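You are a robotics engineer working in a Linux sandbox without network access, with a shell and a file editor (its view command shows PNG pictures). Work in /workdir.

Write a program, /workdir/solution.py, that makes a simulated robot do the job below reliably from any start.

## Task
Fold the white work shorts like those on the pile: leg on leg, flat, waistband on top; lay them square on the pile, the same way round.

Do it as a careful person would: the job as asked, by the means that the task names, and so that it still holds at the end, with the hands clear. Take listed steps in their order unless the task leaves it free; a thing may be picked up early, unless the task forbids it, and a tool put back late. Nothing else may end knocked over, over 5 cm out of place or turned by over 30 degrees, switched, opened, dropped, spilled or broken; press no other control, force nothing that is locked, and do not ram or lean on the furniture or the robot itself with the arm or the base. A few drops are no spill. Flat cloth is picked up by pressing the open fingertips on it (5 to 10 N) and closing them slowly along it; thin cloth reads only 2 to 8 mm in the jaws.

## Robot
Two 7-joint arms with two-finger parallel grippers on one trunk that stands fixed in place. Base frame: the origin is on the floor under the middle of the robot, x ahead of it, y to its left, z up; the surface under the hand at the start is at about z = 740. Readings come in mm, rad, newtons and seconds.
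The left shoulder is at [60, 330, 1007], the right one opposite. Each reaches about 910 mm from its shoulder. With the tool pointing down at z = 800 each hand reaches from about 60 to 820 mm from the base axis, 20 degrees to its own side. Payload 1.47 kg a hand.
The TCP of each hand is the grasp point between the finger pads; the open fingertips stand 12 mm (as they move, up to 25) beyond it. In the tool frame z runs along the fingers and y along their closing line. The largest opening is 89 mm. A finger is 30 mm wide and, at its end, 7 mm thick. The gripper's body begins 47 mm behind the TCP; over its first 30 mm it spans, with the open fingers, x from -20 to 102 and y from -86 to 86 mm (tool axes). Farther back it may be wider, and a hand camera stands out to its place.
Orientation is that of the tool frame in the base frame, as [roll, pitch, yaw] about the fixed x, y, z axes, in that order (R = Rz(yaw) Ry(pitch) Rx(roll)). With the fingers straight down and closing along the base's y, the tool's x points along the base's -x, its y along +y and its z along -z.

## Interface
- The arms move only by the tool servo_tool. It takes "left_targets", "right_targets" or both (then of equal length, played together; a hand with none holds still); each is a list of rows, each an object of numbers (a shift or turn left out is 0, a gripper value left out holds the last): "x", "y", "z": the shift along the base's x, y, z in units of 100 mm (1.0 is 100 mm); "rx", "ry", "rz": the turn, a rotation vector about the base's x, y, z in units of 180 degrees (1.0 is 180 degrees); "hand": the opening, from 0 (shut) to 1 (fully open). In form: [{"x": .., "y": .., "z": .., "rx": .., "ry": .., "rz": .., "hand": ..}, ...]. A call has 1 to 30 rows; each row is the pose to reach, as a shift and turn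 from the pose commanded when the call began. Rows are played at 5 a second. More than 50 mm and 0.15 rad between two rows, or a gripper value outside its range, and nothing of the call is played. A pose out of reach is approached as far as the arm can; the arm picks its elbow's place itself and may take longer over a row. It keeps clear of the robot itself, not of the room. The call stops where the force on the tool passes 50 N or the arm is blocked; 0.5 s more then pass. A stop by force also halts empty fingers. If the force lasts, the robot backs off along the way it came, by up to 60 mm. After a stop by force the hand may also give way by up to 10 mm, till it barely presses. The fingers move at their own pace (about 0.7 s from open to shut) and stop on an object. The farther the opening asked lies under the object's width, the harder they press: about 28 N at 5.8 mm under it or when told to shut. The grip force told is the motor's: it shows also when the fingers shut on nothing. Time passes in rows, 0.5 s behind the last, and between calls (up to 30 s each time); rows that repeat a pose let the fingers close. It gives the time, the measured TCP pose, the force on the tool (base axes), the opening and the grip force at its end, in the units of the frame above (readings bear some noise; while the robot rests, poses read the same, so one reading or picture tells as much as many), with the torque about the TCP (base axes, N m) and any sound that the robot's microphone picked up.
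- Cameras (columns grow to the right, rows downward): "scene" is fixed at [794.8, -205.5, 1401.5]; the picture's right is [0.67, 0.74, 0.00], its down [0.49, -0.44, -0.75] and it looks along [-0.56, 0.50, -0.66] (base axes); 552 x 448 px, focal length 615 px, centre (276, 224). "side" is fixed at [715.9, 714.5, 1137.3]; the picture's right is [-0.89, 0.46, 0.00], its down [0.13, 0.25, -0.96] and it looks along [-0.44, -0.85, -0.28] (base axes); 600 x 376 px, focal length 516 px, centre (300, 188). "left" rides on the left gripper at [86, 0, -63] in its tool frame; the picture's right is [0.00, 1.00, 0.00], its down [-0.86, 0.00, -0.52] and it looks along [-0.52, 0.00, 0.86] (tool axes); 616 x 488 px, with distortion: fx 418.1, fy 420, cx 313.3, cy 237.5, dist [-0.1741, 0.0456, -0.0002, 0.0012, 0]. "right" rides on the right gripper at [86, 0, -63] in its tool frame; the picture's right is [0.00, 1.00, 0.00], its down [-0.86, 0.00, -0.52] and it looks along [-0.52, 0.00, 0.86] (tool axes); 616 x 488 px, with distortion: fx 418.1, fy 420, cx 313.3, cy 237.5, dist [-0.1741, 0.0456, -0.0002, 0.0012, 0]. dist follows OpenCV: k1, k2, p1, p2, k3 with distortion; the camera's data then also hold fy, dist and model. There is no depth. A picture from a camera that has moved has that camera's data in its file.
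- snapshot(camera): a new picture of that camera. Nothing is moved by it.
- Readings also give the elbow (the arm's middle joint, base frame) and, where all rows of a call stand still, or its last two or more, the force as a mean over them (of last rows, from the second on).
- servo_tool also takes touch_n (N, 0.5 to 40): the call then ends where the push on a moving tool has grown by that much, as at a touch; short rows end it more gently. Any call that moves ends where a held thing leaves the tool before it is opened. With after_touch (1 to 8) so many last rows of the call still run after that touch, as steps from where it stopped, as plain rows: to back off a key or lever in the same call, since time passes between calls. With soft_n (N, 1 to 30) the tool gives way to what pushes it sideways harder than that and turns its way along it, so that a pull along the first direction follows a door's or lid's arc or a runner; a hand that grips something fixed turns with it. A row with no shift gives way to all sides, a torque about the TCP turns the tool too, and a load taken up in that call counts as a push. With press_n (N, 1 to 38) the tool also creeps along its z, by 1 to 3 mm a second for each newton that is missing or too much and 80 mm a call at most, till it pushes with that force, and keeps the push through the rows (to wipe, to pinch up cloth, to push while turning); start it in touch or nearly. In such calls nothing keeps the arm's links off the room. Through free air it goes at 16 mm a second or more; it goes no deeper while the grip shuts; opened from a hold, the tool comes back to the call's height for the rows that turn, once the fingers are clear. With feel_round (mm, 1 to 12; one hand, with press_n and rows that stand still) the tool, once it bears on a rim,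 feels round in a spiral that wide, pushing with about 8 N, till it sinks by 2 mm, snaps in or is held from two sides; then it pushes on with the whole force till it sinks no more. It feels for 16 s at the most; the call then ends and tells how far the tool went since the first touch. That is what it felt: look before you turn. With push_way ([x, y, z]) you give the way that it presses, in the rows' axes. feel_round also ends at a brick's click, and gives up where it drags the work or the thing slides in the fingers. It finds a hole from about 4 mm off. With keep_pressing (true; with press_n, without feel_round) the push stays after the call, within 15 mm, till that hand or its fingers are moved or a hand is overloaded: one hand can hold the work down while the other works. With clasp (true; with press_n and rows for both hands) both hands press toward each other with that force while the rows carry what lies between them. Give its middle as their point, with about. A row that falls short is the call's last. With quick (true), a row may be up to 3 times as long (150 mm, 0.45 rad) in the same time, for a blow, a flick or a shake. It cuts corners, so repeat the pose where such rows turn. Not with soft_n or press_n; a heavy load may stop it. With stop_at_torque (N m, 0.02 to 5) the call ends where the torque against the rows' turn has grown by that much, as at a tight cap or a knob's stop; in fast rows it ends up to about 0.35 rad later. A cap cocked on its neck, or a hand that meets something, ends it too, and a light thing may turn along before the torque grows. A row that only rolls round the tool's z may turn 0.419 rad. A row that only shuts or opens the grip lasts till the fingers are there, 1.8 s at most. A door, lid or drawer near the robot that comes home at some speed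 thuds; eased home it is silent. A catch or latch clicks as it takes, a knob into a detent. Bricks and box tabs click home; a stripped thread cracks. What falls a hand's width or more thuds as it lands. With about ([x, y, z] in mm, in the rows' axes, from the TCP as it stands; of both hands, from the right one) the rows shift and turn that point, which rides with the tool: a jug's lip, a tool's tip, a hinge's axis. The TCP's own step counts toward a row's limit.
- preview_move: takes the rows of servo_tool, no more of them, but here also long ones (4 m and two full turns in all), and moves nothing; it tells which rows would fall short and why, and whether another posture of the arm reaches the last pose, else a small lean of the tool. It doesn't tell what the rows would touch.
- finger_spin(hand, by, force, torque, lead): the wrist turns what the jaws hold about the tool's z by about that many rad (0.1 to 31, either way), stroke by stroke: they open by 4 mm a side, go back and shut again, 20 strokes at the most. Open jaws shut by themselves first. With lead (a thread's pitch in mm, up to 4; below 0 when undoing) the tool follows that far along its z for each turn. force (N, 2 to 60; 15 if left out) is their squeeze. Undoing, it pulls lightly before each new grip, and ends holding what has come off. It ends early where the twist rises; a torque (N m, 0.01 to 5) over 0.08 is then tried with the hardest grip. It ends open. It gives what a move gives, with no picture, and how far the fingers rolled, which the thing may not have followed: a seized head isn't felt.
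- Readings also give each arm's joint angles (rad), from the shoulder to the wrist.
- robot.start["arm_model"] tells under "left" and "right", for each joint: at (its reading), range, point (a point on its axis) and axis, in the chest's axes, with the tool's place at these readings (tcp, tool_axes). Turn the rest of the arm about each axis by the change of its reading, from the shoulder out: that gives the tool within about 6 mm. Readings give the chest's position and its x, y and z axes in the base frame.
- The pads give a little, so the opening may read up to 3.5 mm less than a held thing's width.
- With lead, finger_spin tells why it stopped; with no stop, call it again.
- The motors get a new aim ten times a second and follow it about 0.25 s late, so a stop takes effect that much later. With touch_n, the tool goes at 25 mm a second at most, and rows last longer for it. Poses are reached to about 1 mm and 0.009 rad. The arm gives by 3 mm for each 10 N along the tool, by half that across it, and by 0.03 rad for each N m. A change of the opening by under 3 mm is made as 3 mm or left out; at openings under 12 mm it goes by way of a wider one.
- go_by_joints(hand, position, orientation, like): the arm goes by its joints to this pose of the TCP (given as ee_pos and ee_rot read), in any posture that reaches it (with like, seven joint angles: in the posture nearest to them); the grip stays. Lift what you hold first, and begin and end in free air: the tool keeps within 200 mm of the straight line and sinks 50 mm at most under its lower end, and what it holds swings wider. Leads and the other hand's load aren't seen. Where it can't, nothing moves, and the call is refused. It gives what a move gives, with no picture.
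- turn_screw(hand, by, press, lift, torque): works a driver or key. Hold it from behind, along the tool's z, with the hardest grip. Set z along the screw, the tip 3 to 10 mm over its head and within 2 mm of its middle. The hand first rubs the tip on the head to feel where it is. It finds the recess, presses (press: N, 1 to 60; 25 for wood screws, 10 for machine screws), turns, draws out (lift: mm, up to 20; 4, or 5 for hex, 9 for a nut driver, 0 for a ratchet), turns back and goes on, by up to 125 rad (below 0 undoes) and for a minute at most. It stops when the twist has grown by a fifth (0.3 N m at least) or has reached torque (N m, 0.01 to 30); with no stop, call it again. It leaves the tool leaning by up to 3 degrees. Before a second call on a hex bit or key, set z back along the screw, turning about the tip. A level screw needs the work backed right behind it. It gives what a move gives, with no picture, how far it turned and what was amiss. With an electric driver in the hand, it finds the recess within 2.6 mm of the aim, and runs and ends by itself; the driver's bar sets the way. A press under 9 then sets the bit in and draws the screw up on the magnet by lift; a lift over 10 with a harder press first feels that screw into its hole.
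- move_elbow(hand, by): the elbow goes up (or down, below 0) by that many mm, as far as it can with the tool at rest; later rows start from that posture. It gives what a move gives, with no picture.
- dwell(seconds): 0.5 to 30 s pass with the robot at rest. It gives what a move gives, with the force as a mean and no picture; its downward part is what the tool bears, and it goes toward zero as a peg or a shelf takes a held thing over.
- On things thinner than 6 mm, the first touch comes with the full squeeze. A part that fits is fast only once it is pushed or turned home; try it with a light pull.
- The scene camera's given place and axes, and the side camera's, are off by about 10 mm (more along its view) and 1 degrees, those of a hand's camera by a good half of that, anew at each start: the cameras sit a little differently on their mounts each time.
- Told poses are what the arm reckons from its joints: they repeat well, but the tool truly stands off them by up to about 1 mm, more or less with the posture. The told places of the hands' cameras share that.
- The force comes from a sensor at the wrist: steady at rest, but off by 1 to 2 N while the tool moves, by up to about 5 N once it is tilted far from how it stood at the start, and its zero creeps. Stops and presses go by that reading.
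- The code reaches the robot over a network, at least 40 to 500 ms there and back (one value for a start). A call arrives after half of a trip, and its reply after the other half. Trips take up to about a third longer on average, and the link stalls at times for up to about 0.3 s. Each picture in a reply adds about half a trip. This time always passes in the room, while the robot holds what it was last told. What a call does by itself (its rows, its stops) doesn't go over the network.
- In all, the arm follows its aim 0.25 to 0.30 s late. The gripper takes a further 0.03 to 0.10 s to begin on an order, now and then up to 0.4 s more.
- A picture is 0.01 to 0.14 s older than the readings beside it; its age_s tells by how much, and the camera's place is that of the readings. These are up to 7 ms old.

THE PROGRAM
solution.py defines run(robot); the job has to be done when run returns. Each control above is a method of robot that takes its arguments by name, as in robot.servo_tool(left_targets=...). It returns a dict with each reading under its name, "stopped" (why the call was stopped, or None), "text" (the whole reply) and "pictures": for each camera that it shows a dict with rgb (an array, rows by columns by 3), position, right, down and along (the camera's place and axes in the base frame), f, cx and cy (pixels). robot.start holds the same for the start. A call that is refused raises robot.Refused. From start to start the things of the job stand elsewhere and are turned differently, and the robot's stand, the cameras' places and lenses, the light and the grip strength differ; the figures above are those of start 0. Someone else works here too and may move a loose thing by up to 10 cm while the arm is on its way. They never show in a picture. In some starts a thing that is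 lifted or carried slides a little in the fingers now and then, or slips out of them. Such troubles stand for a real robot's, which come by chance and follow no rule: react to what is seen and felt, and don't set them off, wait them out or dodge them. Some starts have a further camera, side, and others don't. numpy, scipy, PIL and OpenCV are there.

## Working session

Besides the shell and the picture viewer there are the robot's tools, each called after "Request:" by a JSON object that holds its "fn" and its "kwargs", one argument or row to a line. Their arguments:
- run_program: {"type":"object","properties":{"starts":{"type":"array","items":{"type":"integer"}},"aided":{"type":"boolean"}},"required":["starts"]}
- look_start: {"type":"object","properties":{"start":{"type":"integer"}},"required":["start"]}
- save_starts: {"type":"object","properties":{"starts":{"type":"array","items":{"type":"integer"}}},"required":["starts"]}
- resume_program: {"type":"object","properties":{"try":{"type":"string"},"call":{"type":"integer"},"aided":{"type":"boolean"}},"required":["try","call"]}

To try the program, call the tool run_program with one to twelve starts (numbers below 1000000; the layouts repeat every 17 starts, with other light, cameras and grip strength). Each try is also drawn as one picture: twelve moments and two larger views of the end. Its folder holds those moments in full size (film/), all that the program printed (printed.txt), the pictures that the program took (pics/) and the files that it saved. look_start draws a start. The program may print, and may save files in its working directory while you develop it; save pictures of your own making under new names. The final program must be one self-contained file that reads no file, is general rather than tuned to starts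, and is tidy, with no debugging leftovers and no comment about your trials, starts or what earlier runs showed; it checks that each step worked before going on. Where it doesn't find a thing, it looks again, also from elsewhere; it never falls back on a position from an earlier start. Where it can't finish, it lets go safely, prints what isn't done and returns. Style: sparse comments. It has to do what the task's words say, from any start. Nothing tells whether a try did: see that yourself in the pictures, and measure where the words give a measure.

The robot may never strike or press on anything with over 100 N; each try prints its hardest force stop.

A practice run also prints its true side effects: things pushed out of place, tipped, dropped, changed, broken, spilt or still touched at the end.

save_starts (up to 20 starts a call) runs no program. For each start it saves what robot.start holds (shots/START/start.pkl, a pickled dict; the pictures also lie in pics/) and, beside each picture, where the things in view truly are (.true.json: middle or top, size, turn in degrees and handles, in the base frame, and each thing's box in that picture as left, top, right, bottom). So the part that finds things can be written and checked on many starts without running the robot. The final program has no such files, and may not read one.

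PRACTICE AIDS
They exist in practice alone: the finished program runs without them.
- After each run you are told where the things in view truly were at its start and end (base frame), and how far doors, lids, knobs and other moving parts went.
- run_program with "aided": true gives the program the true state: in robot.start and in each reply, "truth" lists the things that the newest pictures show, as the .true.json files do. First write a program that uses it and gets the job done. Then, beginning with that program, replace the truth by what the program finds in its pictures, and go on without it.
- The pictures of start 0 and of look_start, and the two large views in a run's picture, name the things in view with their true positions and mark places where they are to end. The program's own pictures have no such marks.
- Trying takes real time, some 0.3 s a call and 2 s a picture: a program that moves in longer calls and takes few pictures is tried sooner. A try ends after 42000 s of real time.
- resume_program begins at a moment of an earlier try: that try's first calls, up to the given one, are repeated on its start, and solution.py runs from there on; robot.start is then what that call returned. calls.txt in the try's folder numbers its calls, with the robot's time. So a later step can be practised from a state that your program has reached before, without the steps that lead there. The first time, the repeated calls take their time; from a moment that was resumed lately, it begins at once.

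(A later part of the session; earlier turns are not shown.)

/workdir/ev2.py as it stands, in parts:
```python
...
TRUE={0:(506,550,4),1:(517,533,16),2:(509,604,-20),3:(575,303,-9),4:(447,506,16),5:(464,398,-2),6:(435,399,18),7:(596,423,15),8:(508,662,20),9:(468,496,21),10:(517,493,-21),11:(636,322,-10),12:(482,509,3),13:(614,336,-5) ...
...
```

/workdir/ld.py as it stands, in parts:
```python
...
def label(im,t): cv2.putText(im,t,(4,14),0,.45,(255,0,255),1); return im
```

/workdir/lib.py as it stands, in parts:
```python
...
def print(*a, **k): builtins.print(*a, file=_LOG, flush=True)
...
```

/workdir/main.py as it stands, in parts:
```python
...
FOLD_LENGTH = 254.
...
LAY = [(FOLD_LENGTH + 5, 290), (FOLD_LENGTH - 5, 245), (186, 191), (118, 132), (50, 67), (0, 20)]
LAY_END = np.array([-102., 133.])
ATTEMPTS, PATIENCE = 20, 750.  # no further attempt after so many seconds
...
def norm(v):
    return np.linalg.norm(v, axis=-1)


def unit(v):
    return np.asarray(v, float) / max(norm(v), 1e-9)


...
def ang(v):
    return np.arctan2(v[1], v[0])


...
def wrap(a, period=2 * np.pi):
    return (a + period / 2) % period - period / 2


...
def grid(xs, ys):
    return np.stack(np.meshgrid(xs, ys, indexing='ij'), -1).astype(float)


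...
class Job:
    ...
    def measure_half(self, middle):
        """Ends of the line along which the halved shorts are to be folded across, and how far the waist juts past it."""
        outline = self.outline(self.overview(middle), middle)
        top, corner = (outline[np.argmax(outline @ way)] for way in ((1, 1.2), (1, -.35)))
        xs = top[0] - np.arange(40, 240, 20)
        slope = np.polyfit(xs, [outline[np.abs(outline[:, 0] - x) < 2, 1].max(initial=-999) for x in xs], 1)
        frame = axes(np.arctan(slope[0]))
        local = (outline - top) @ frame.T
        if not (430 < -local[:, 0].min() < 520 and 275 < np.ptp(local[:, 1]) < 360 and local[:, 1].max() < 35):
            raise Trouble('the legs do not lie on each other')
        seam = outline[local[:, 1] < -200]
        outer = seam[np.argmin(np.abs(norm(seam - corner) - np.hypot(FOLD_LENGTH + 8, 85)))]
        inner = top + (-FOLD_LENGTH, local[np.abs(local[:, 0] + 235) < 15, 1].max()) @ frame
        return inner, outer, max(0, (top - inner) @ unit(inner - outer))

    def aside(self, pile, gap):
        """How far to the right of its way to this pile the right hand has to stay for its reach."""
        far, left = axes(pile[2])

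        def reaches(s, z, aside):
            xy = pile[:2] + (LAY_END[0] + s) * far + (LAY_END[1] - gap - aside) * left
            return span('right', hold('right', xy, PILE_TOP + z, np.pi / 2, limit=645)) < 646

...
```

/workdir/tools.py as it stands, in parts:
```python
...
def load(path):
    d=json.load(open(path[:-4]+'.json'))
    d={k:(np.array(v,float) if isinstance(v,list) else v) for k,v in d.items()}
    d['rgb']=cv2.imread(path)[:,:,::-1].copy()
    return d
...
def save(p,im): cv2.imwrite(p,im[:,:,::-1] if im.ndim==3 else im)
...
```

View /workdir/pics/s1.png

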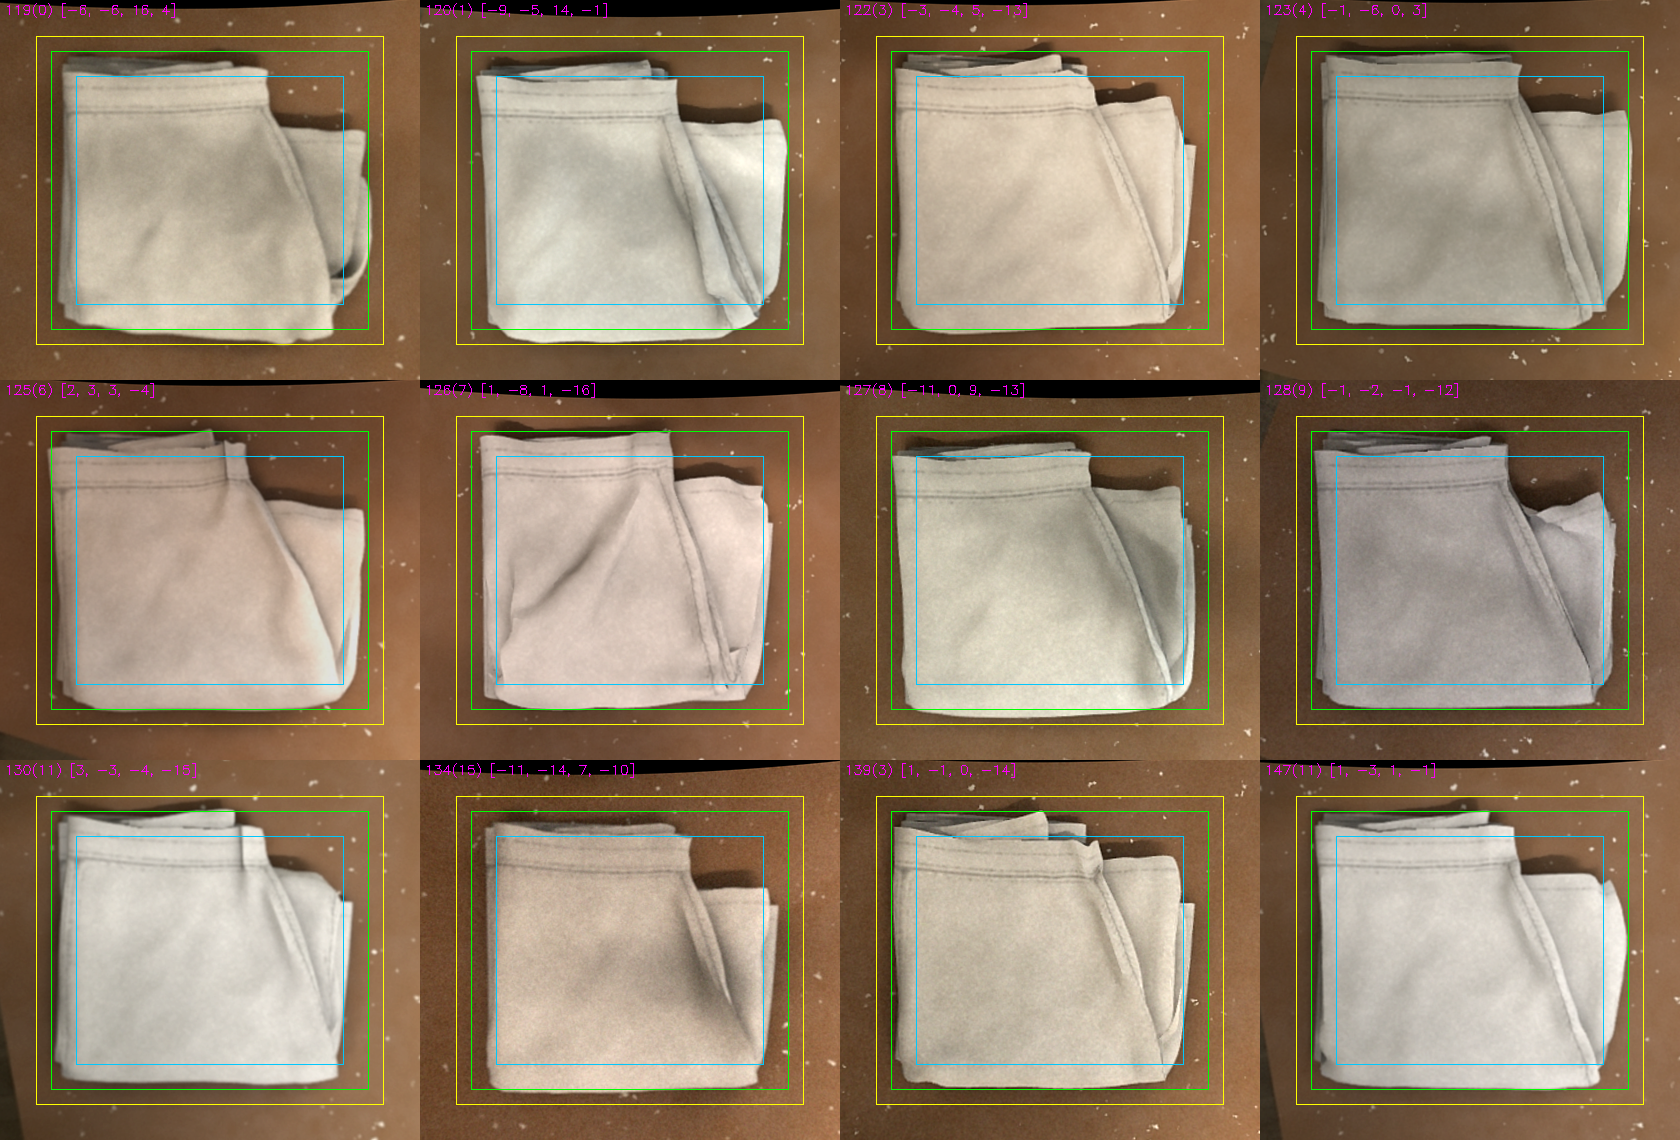

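```bash
cd /workdir && ls -lt /tmp/*.py | head -12; for f in $(ls -t /tmp/*.py | head -3); do echo "== $f"; cat $f; done
```

```text
-rw-r--r-- 1 agent agent  1407 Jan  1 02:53 /tmp/s9.py
-rw-r--r-- 1 agent agent  1271 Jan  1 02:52 /tmp/s8.py
-rw-r--r-- 1 agent agent  2315 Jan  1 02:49 /tmp/s7.py
-rw-r--r-- 1 agent agent  1996 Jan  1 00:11 /tmp/s6.py
-rw-r--r-- 1 agent agent   516 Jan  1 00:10 /tmp/s5.py
-rw-r--r-- 1 agent agent  1725 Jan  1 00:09 /tmp/s4.py
-rw-r--r-- 1 agent agent   789 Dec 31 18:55 /tmp/s2.py
-rw-r--r-- 1 agent agent  1656 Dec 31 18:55 /tmp/s3.py
-rw-r--r-- 1 agent agent  1057 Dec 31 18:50 /tmp/cl.py
-rw-r--r-- 1 agent agent   472 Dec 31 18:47 /tmp/rr.py
-rw-r--r-- 1 agent agent  1976 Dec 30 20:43 /tmp/dry2.py
-rw-r--r-- 1 agent agent 17744 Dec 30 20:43 /tmp/dry_sol.py
== /tmp/s9.py
import pickle,numpy as np,itertools,sys
sys.path.insert(0,'/workdir')
from main import *
R=pickle.load(open('/tmp/s7.pkl','rb'))
R=sorted(R,key=lambda x:-x['loc'][:,1].min())
Y=np.array([-129,-129,-134,-133,-134,-135,-154,-140,-132,-149,-145,-156,-165,-162,-143,-152,-158,-141,-152,-154,-155,-148,-156,-153,-129.])
F={}
for x,y in zip(R,Y):
    l=x['loc']; hem=l[np.argmax(l@(-1,-1))]; hin=l[np.argmax(l@(-1,.6))]; top=l[np.argmax(l@(1,1.2))]; cor=l[np.argmax(l@(1,-.35))]
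    f=dict(right=l[:,1].min(),hemx=hem[0],hemy=hem[1],hinx=hin[0],hiny=hin[1],topy=top[1],corx=cor[0],cory=cor[1],gap=x['gap'],tilt=hem[0]-hin[0],
      mid=l[np.abs(l[:,0]+100)<3,1].min(),up=l[np.abs(l[:,0]-100)<3,1].min(),y0=x['inner'][1],outl=norm(hem-(0,-x['gap'])))
    for k,v in f.items(): F.setdefault(k,[]).append(v)
    print(x['name'],x['lay'],int(y),{k:int(v) for k,v in f.items() if k in('right','hemx','hinx','hiny','topy','gap','mid','up')})
F={k:np.array(v) for k,v in F.items()}
print({k:round(np.corrcoef(v,Y)[0,1],2) for k,v in F.items()},Y.std())
out=[]
for n in (1,2,3):
  for c in itertools.combinations(F,n):
    A=np.c_[np.array([F[k]-F[k].mean() for k in c]).T,np.ones(len(Y))]; w=np.linalg.lstsq(A,Y,rcond=None)[0]
    H=np.diag(A@np.linalg.pinv(A)); out.append((n,round(np.sqrt(np.mean(((A@w-Y)/(1-H))**2)),1),c,w.round(2).tolist()))
for n in (1,2,3): print(*sorted(o for o in out if o[0]==n)[:3],sep='\n')
== /tmp/s8.py
import sys,glob; sys.path.insert(0,'/workdir'); sys.argv=sys.argv[:1]
from ld import *
from ev2 import cams, TRUE
ims=[]
for r,t in (('runs/016_start119',(506,550,4)),('runs/016_start123',(447,506,16)),('runs/015_start112',(517,493,-21))):
    P,M,edge=cams(r); c=np.array(t[:2],float); A=axes(np.radians(t[2]))
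    V=[View(tools.load(f),M['left']) for f in P['left'][:4]]
    j=Job.__new__(Job); j.edge=edge
    rays=[]
    for v in V:
        o=j.outline([v],c,z=765,with_pile=True); L=(o-c)@A.T
        k=np.argmax(np.where(norm(L-(50,-148))<25,L@(.7,-1),-1e9))
        a=np.r_[L[k],765]; cam=np.r_[(v.place[:2]-c)@A.T,v.place[2]]
        rays.append((a,unit(cam-a))); 
        ims.append(label(patch([v],c,A,np.arange(175,-175,-.9),np.arange(200,-200,-.9),765),f'{r[-3:]} cam {cam.round()}'))
        for s in (1,-1):
            cv2.line(ims[-1],(int((200-s*158.5)/.9),0),(int((200-s*158.5)/.9),400),(0,255,0)); cv2.line(ims[-1],(0,int((175-s*139)/.9)),(500,int((175-s*139)/.9)),(0,255,0))
    S=sum(np.eye(3)-np.outer(d,d) for a,d in rays); b=sum((np.eye(3)-np.outer(d,d))@a for a,d in rays)
    print(r,'hem corner',np.linalg.solve(S,b).round(1),[a[:2].round().tolist() for a,d in rays])
tools.save('pics/s1.png',tools.grid(ims,4,ims[0].shape[1],ims[0].shape[0]))
== /tmp/s7.py
import sys,glob,re; sys.path.insert(0,'/workdir')
pat=sys.argv[1]; sys.argv=sys.argv[:1]
from ld import *
from ev2 import cams, TRUE
import pickle
from multiprocessing import Pool
def one(r):
    rows=[]
    k=int(r.split('start')[-1]); name=r[5:8]+'_'+str(k)
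    try: P,M,edge=cams(r)
    except Exception as e: return rows
    F=sorted(P['left'][3:]+P['right'][3:],key=lambda f:int(f.split('/')[-1].split('_')[0]))
    V=[View(tools.load(f),M['left' if 'left' in f else 'right']) for f in F]
    z=[v.data['position'][2] for v in V]; t=TRUE[k%17]
    for i in range(2,len(V)-1):
        if abs(z[i]-1260)<8 and abs(z[i-1]-1300)<8 and abs(z[i-2]-1300)<8 and V[i].data['position'][1]>250 and V[i-1].data['position'][1]<60:
            n=i+1
            while n<len(V) and abs(z[n]-1260)<8: n+=1
            if n>=len(V) or abs(z[n]-1300)>8 or V[n].data['position'][1]<200: continue
            j=Job.__new__(Job); j.edge=edge; j.pile=np.array([t[0]-3,t[1],np.radians(t[2])])
            j.overview=lambda m,i=i:V[i-2:i]
            mid=(V[i-2].data['position'][:2]+V[i-1].data['position'][:2])/2+(10,0)
            try: inner,outer,jut=j.measure_half(mid)
            except Trouble as e: continue
            o=j.outline(V[i-2:i],mid); ac=unit(inner-outer); fr=np.array([-left_of(ac),ac]); loc=(o-inner)@fr.T
            half=patch(V[i-2:i],inner,fr,np.arange(280,-270,-1.5),np.arange(50,-350,-1.5))
            # spread shorts just before the first flip
            f2=j.outline(V[i-6:i-4],mid+(0,140)) if i>=6 else None
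            j.pile,fit=find_pile(V[n-1],edge); A=axes(j.pile[2]); c=j.pile[:2]+np.array([3,1.])@A
            fin=patch([V[n]],c,A,np.arange(170,-170,-.5),np.arange(190,-190,-.5),784)
            bare=patch([V[n-1]],c,A,np.arange(170,-170,-.5),np.arange(190,-190,-.5),768)
            rows.append(dict(name=name,lay=k%17,loc=loc,jut=jut,gap=norm(inner-outer),half=half,fin=fin,bare=bare,flat=f2,inner=inner,fr=fr))
    return rows
with Pool(4) as p: rows=sum(p.map(one,sorted(glob.glob(f'runs/{pat}_start*'))),[])
pickle.dump(rows,open('/tmp/s7.pkl','wb'))
for x in sorted(rows,key=lambda x:np.ptp(x['loc'][:,1])):
    l=x['loc']; print(x['name'],x['lay'],'half width %.0f'%np.ptp(l[:,1]),'left %.0f right %.0f at %.0f'%(l[:,1].max(),l[:,1].min(),l[np.argmin(l[:,1]),0]),'gap %.0f'%x['gap'])
```

```bash
cd /workdir && python /tmp/s9.py && cat > /tmp/s10.py <<'E'
import pickle,numpy as np,sys
sys.path.insert(0,'/workdir')
from ld import *
R=pickle.load(open('/tmp/s7.pkl','rb'))
R=sorted(R,key=lambda x:-x['loc'][:,1].min())
Y=np.array([-129,-129,-134,-133,-134,-135,-154,-140,-132,-149,-145,-156,-165,-162,-143,-152,-158,-141,-152,-154,-155,-148,-156,-153,-129.])
o=np.argsort(-Y)
ims=[]
for i in list(o[:8])+list(o[-4:]):
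    x=R[i]; h=x['half'].copy(); 
    cv2.line(h,(int(50/1.5),int(280/1.5)),(int((50+x['gap'])/1.5),int(280/1.5)),(0,255,0),1)
    f=cv2.resize(x['fin'],None,fx=367/680,fy=367/680,interpolation=cv2.INTER_AREA)[:367]
    ims.append(label(np.hstack([h[:367],f[:367]]).copy(),f"{x['name']} ({x['lay']}) {Y[i]}"))
tools.save('pics/s1.png',tools.grid(ims,3,ims[0].shape[1],ims[0].shape[0]))
E
python /tmp/s10.py
```

```text
016_126 7 -129 {'right': -287, 'hemx': -215, 'hinx': -189, 'hiny': 0, 'topy': 15, 'gap': 248, 'mid': -277, 'up': -220}
015_115 13 -129 {'right': -292, 'hemx': -206, 'hinx': -212, 'hiny': -24, 'topy': 2, 'gap': 267, 'mid': -288, 'up': -241}
016_139 3 -134 {'right': -302, 'hemx': -232, 'hinx': -230, 'hiny': -39, 'topy': -5, 'gap': 263, 'mid': -291, 'up': -245}
015_105 3 -133 {'right': -303, 'hemx': -229, 'hinx': -222, 'hiny': -35, 'topy': -7, 'gap': 274, 'mid': -297, 'up': -247}
016_122 3 -134 {'right': -304, 'hemx': -219, 'hinx': -231, 'hiny': -44, 'topy': -4, 'gap': 274, 'mid': -296, 'up': -248}
016_134 15 -135 {'right': -306, 'hemx': -226, 'hinx': -216, 'hiny': -44, 'topy': 1, 'gap': 267, 'mid': -291, 'up': -240}
015_104 2 -154 {'right': -307, 'hemx': -220, 'hinx': -221, 'hiny': -39, 'topy': 3, 'gap': 274, 'mid': -301, 'up': -245}
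016_128 9 -140 {'right': -309, 'hemx': -214, 'hinx': -208, 'hiny': -48, 'topy': 6, 'gap': 271, 'mid': -294, 'up': -240}
016_130 11 -132 {'right': -310, 'hemx': -221, 'hinx': -223, 'hiny': -40, 'topy': -10, 'gap': 277, 'mid': -298, 'up': -253}
016_125 6 -149 {'right': -310, 'hemx': -214, 'hinx': -219, 'hiny': -49, 'topy': 9, 'gap': 278, 'mid': -297, 'up': -250}
016_127 8 -145 {'right': -311, 'hemx': -213, 'hinx': -227, 'hiny': -46, 'topy': 2, 'gap': 275, 'mid': -300, 'up': -243}
015_112 10 -156 {'right': -311, 'hemx': -208, 'hinx': -222, 'hiny': -46, 'topy': 0, 'gap': 270, 'mid': -299, 'up': -240}
015_107 5 -165 {'right': -312, 'hemx': -210, 'hinx': -216, 'hiny': -44, 'topy': -1, 'gap': 277, 'mid': -298, 'up': -250}
016_123 4 -162 {'right': -312, 'hemx': -216, 'hinx': -217, 'hiny': -44, 'topy': -5, 'gap': 284, 'mid': -310, 'up': -257}
015_114 12 -143 {'right': -314, 'hemx': -211, 'hinx': -224, 'hiny': -48, 'topy': 1, 'gap': 277, 'mid': -302, 'up': -243}
015_118 16 -152 {'right': -315, 'hemx': -213, 'hinx': -217, 'hiny': -45, 'topy': 0, 'gap': 284, 'mid': -305, 'up': -257}
016_147 11 -158 {'right': -320, 'hemx': -206, 'hinx': -228, 'hiny': -47, 'topy': -1, 'gap': 274, 'mid': -305, 'up': -243}
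015_110 8 -141 {'right': -320, 'hemx': -195, 'hinx': -229, 'hiny': -56, 'topy': 12, 'gap': 269, 'mid': -301, 'up': -238}
016_120 1 -152 {'right': -320, 'hemx': -202, 'hinx': -215, 'hiny': -63, 'topy': 8, 'gap': 273, 'mid': -303, 'up': -246}
015_103 1 -154 {'right': -320, 'hemx': -180, 'hinx': -211, 'hiny': -62, 'topy': -4, 'gap': 265, 'mid': -306, 'up': -242}
016_119 0 -155 {'right': -322, 'hemx': -197, 'hinx': -229, 'hiny': -55, 'topy': 7, 'gap': 272, 'mid': -304, 'up': -238}
015_116 14 -148 {'right': -324, 'hemx': -212, 'hinx': -230, 'hiny': -48, 'topy': 7, 'gap': 275, 'mid': -305, 'up': -243}
015_103 1 -156 {'right': -325, 'hemx': -199, 'hinx': -224, 'hiny': -60, 'topy': 7, 'gap': 277, 'mid': -306, 'up': -246}
016_126 7 -153 {'right': -326, 'hemx': -192, 'hinx': -221, 'hiny': -63, 'topy': 15, 'gap': 274, 'mid': -306, 'up': -242}
015_102 0 -129 {'right': -332, 'hemx': -187, 'hinx': -225, 'hiny': -61, 'topy': 17, 'gap': 266, 'mid': -311, 'up': -239}
{'right': np.float64(0.48), 'hemx': np.float64(-0.3), 'hemy': np.float64(0.47), 'hinx': np.float64(0.14), 'hiny': np.float64(0.46), 'topy': np.float64(0.06), 'corx': np.float64(0.05), 'cory': np.float64(0.62), 'gap': np.float64(-0.53), 'tilt': np.float64(-0.33), 'mid': np.float64(0.58), 'up': np.float64(0.38), 'y0': np.float64(-0.22), 'outl': np.float64(0.32)} 10.973130820326531
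(1, np.float64(9.2), ('cory',), [1.12, -145.52])
(1, np.float64(9.7), ('mid',), [0.88, -145.52])
(1, np.float64(9.9), ('gap',), [-0.81, -145.52])
(2, np.float64(8.8), ('hiny', 'cory'), [0.28, 0.98, -145.52])
(2, np.float64(9.2), ('corx', 'cory'), [1.04, 1.2, -145.52])
(2, np.float64(9.2), ('corx', 'gap'), [-2.52, -1.25, -145.52])
(3, np.float64(8.6), ('right', 'hemx', 'outl'), [1.36, 5.82, 6.45, -145.52])
(3, np.float64(9.0), ('corx', 'gap', 'outl'), [-2.01, -1.2, 0.31, -145.52])
(3, np.float64(9.1), ('hinx', 'hiny', 'cory'), [-0.05, 0.3, 0.97, -145.52])
```

View /workdir/pics/s1.png

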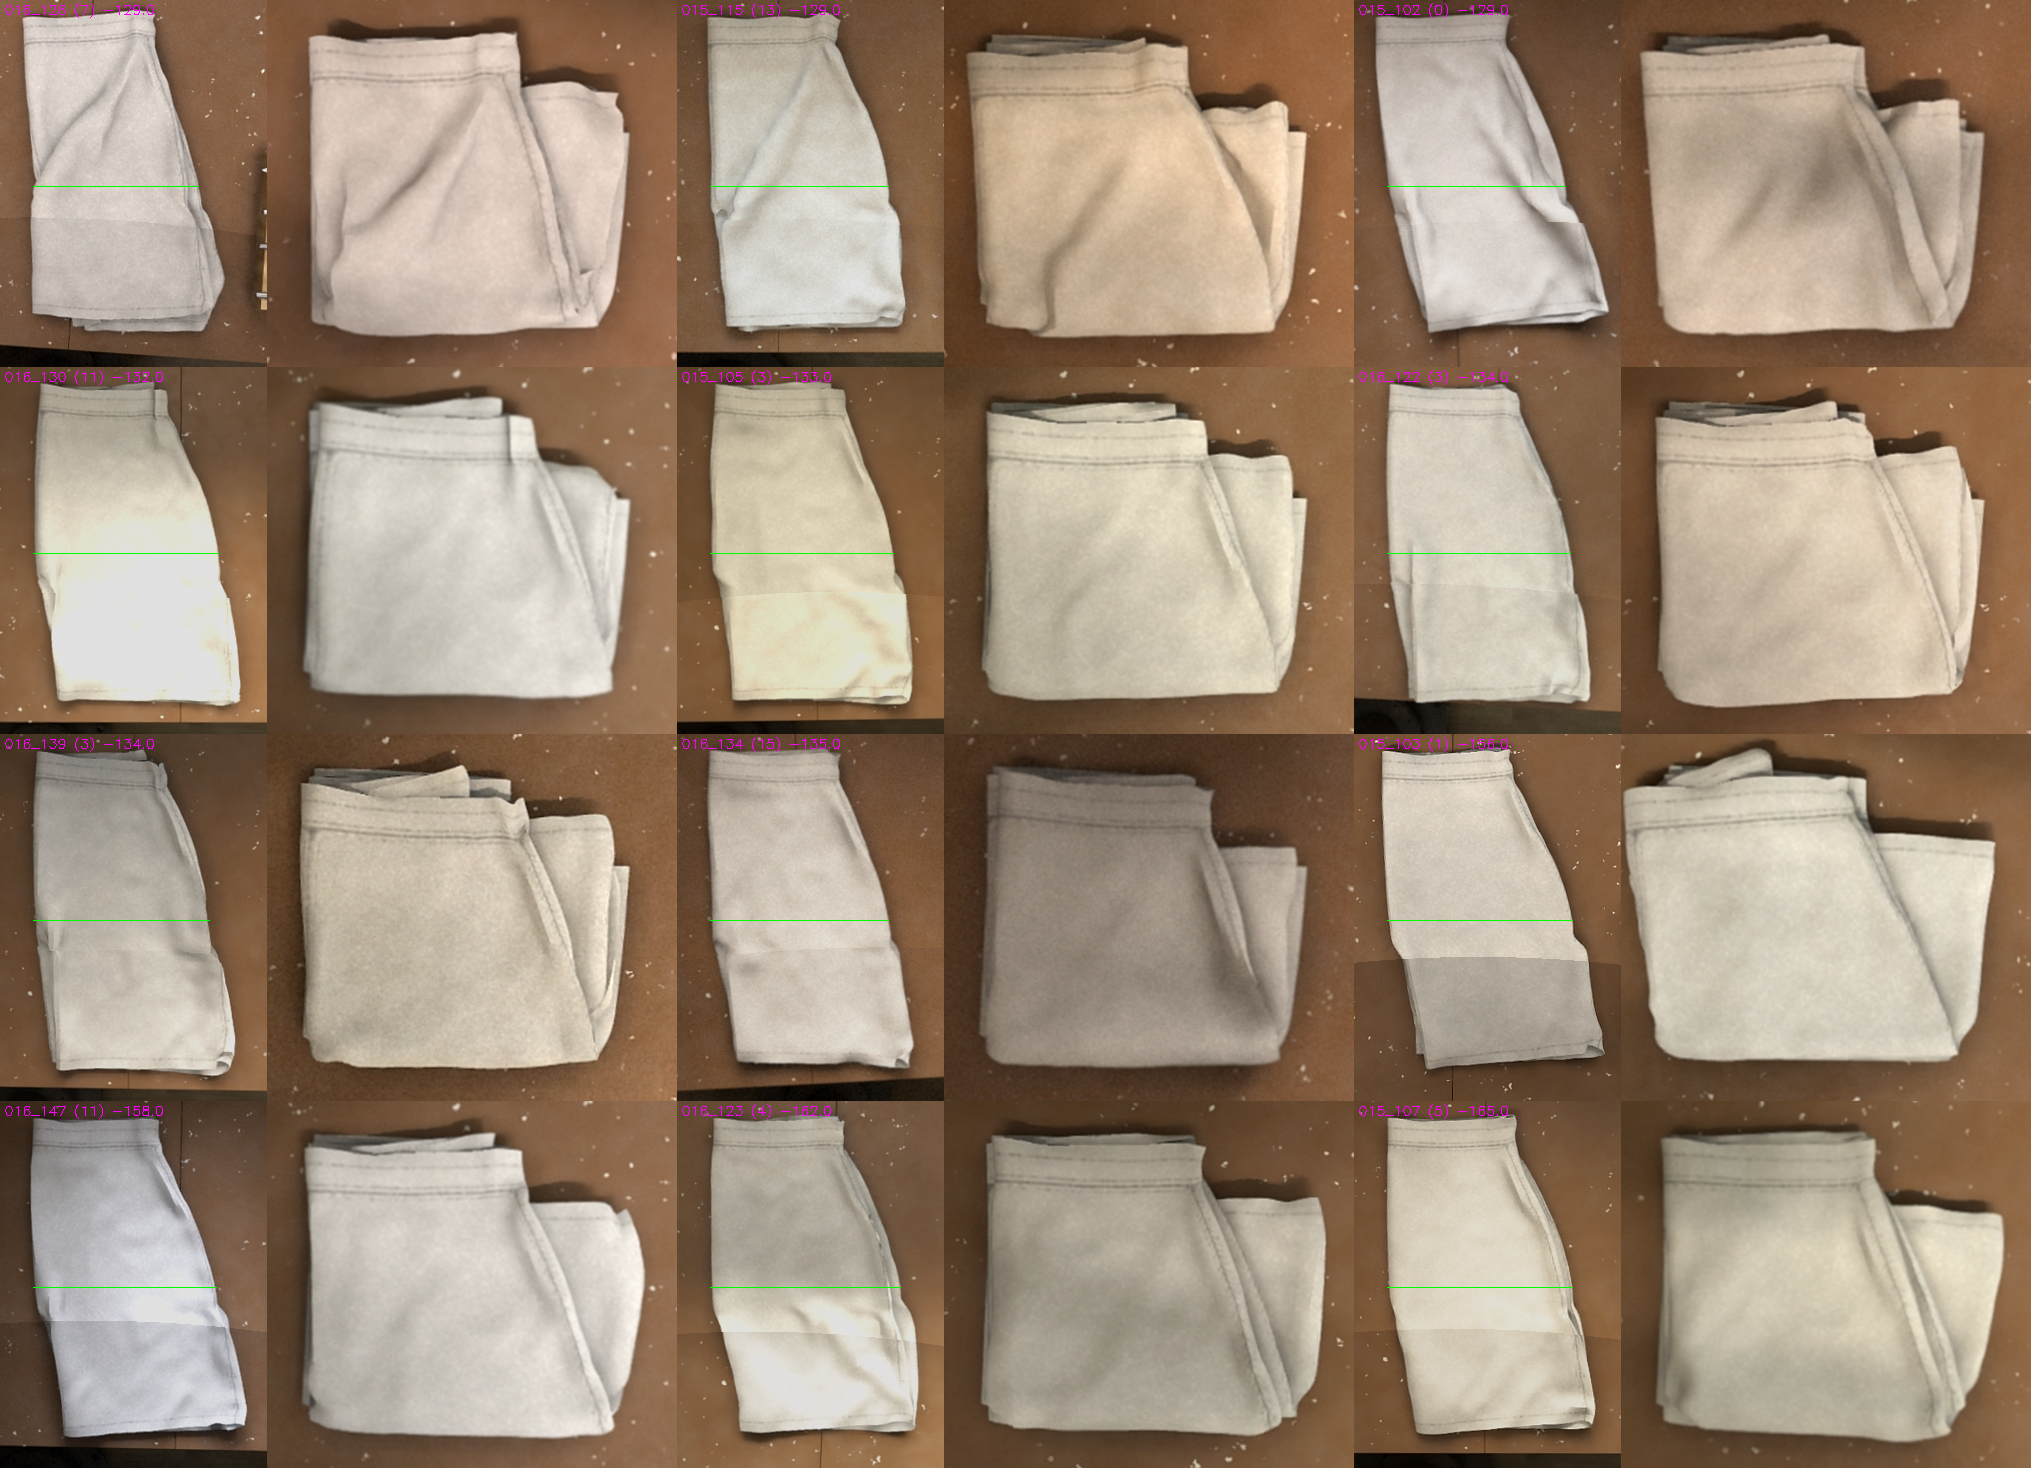

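```bash
cd /workdir && python - <<'E'
s=open('main.py').read()
old="""        outer = seam[np.argmin(np.abs(norm(seam - corner) - np.hypot(FOLD_LENGTH + 8, 85)))]
        inner = top + (-FOLD_LENGTH, local[np.abs(local[:, 0] + 235) < 15, 1].max()) @ frame
        return inner, outer, max(0, (top - inner) @ unit(inner - outer))
"""
new="""        inner = top + (-FOLD_LENGTH, local[np.abs(local[:, 0] + 235) < 15, 1].max()) @ frame
        # The lower the fold meets the side seam, the wider the shorts come out.
        for length in np.hypot(FOLD_LENGTH + 8, 85) + np.arange(0, 13, 3):
            outer = seam[np.argmin(np.abs(norm(seam - corner) - length))]
            across = unit(inner - outer)
            jut = max(0, (top - inner) @ across)
            if np.ptp(outline @ across) > 314 or jut > 7:
                break
        return inner, outer, jut
"""
assert old in s
s=s.replace(old,new).replace("LAY_END = np.array([-102., 133.])","LAY_END = np.array([-99., 133.])")
open('main.py','w').write(s)
E
cp /tmp/s7.pkl /tmp/s7_old.pkl
python /tmp/s7.py '01[56]' > /dev/null
python - <<'E'
import pickle,numpy as np,sys
sys.path.insert(0,'/workdir')
import main
from main import *
O=pickle.load(open('/tmp/s7_old.pkl','rb')); N=pickle.load(open('/tmp/s7.pkl','rb'))
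Y=[-129,-129,-134,-133,-134,-135,-154,-140,-132,-149,-145,-156,-165,-162,-143,-152,-158,-141,-152,-154,-155,-148,-156,-153,-129.]
idx=sorted(range(len(O)),key=lambda i:-O[i]['loc'][:,1].min())
for i,y in zip(idx,Y):
    o,n=O[i],N[i]; assert o['name']==n['name']
    turn=wrap(ang(n['fr'][0])-ang(o['fr'][0]))
    print(o['name'],o['lay'],y,'e %.1f'%(-turn*o['gap']),'width %.0f -> %.0f'%(np.ptp(o['loc'][:,1]),np.ptp(n['loc'][:,1])),'jut %.0f -> %.0f'%(o['jut'],n['jut']),'gap %.0f -> %.0f'%(o['gap'],n['gap']))
from ev2 import TRUE
j=Job.__new__(Job)
for k,t in TRUE.items():
    p=np.array([t[0]-3,t[1],np.radians(t[2])]); out=[]
    for e in (-102,-99):
        main.LAY_END[0]=e; a=j.aside(p,274-38); out.append((a.tolist(),bool((a<=(130,110,40,10,0,0)).all())))
    print(k,out)
E
```

```text
016_126 7 -129 e -0.0 width 304 -> 304 jut 16 -> 16 gap 248 -> 248
015_115 13 -129 e 5.8 width 297 -> 306 jut 3 -> 8 gap 267 -> 268
016_139 3 -134 e 8.6 width 305 -> 315 jut 0 -> 3 gap 264 -> 266
015_105 3 -133 e 8.5 width 305 -> 315 jut 0 -> 1 gap 275 -> 277
016_122 3 -134 e 5.6 width 307 -> 314 jut 0 -> 1 gap 275 -> 276
016_134 15 -135 e 3.0 width 313 -> 317 jut 1 -> 4 gap 268 -> 268
015_104 2 -154 e 3.0 width 312 -> 316 jut 3 -> 6 gap 274 -> 274
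016_128 9 -140 e -0.0 width 317 -> 317 jut 7 -> 7 gap 271 -> 271
016_130 11 -132 e 5.8 width 309 -> 316 jut 0 -> 0 gap 278 -> 279
016_125 6 -149 e -0.0 width 321 -> 321 jut 10 -> 10 gap 279 -> 279
016_127 8 -145 e -0.0 width 317 -> 317 jut 3 -> 3 gap 276 -> 276
015_112 10 -156 e -0.0 width 315 -> 315 jut 1 -> 1 gap 270 -> 270
015_107 5 -165 e -0.0 width 314 -> 314 jut 0 -> 0 gap 278 -> 278
016_123 4 -162 e 2.6 width 313 -> 316 jut 0 -> 0 gap 285 -> 286
015_114 12 -143 e -0.0 width 319 -> 319 jut 1 -> 1 gap 278 -> 278
015_118 16 -152 e -0.0 width 319 -> 319 jut 0 -> 0 gap 285 -> 285
016_147 11 -158 e -0.0 width 326 -> 326 jut 0 -> 0 gap 274 -> 274
015_110 8 -141 e -0.0 width 334 -> 334 jut 13 -> 13 gap 270 -> 270
016_120 1 -152 e -0.0 width 330 -> 330 jut 8 -> 8 gap 274 -> 274
015_103 1 -154 e -0.0 width 322 -> 322 jut 0 -> 0 gap 265 -> 265
016_119 0 -155 e -0.0 width 331 -> 331 jut 8 -> 8 gap 273 -> 273
015_116 14 -148 e -0.0 width 333 -> 333 jut 8 -> 8 gap 275 -> 275
015_103 1 -156 e -0.0 width 335 -> 335 jut 7 -> 7 gap 278 -> 278
016_126 7 -153 e -0.0 width 343 -> 343 jut 15 -> 15 gap 275 -> 275
015_102 0 -129.0 e -0.0 width 351 -> 351 jut 17 -> 17 gap 267 -> 267
0 [([100, 90, 40, 0, 0, 0], True), ([110, 90, 40, 0, 0, 0], True)]
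1 [([200, 180, 80, 0, 0, 0], False), ([200, 190, 80, 0, 0, 0], False)]
2 [([40, 40, 30, 30, 30, 30], False), ([50, 40, 30, 30, 30, 30], False)]
3 [([0, 0, 0, 0, 0, 0], True), ([0, 0, 0, 0, 0, 0], True)]
4 [([70, 50, 0, 0, 0, 0], True), ([70, 60, 0, 0, 0, 0], True)]
5 [([0, 0, 0, 0, 0, 0], True), ([0, 0, 0, 0, 0, 0], True)]
6 [([0, 0, 0, 0, 0, 0], True), ([0, 0, 0, 0, 0, 0], True)]
7 [([170, 140, 20, 0, 0, 0], False), ([180, 150, 20, 0, 0, 0], False)]
8 [([200, 200, 200, 180, 110, 70], False), ([200, 200, 200, 190, 110, 70], False)]
9 [([130, 100, 0, 0, 0, 0], True), ([130, 110, 0, 0, 0, 0], True)]
10 [([0, 0, 0, 0, 0, 0], True), ([0, 0, 0, 0, 0, 0], True)]
11 [([0, 0, 0, 0, 0, 0], True), ([0, 0, 0, 0, 0, 0], True)]
12 [([30, 20, 0, 0, 0, 0], True), ([40, 20, 0, 0, 0, 0], True)]
13 [([0, 0, 0, 0, 0, 0], True), ([0, 0, 0, 0, 0, 0], True)]
14 [([70, 60, 0, 0, 0, 0], True), ([80, 60, 0, 0, 0, 0], True)]
15 [([120, 110, 60, 30, 10, 0], False), ([120, 110, 70, 30, 10, 0], False)]
16 [([200, 200, 200, 200, 170, 130], False), ([200, 200, 200, 200, 180, 130], False)]
```

```bash
cd /workdir && cp main.py solution.py && cp main.py main_017.py && python -m pyflakes solution.py 2>/dev/null; python -c "import solution" && diff main_016.py solution.py
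```

```text
28c28
< LAY_END = np.array([-102., 133.])
---
> LAY_END = np.array([-99., 133.])
779d778
<         outer = seam[np.argmin(np.abs(norm(seam - corner) - np.hypot(FOLD_LENGTH + 8, 85)))]
781c780,787
<         return inner, outer, max(0, (top - inner) @ unit(inner - outer))
---
>         # The lower the fold meets the side seam, the wider the shorts come out.
>         for length in np.hypot(FOLD_LENGTH + 8, 85) + np.arange(0, 13, 3):
>             outer = seam[np.argmin(np.abs(norm(seam - corner) - length))]
>             across = unit(inner - outer)
>             jut = max(0, (top - inner) @ across)
>             if np.ptp(outline @ across) > 314 or jut > 7:
>                 break
>         return inner, outer, jut
```

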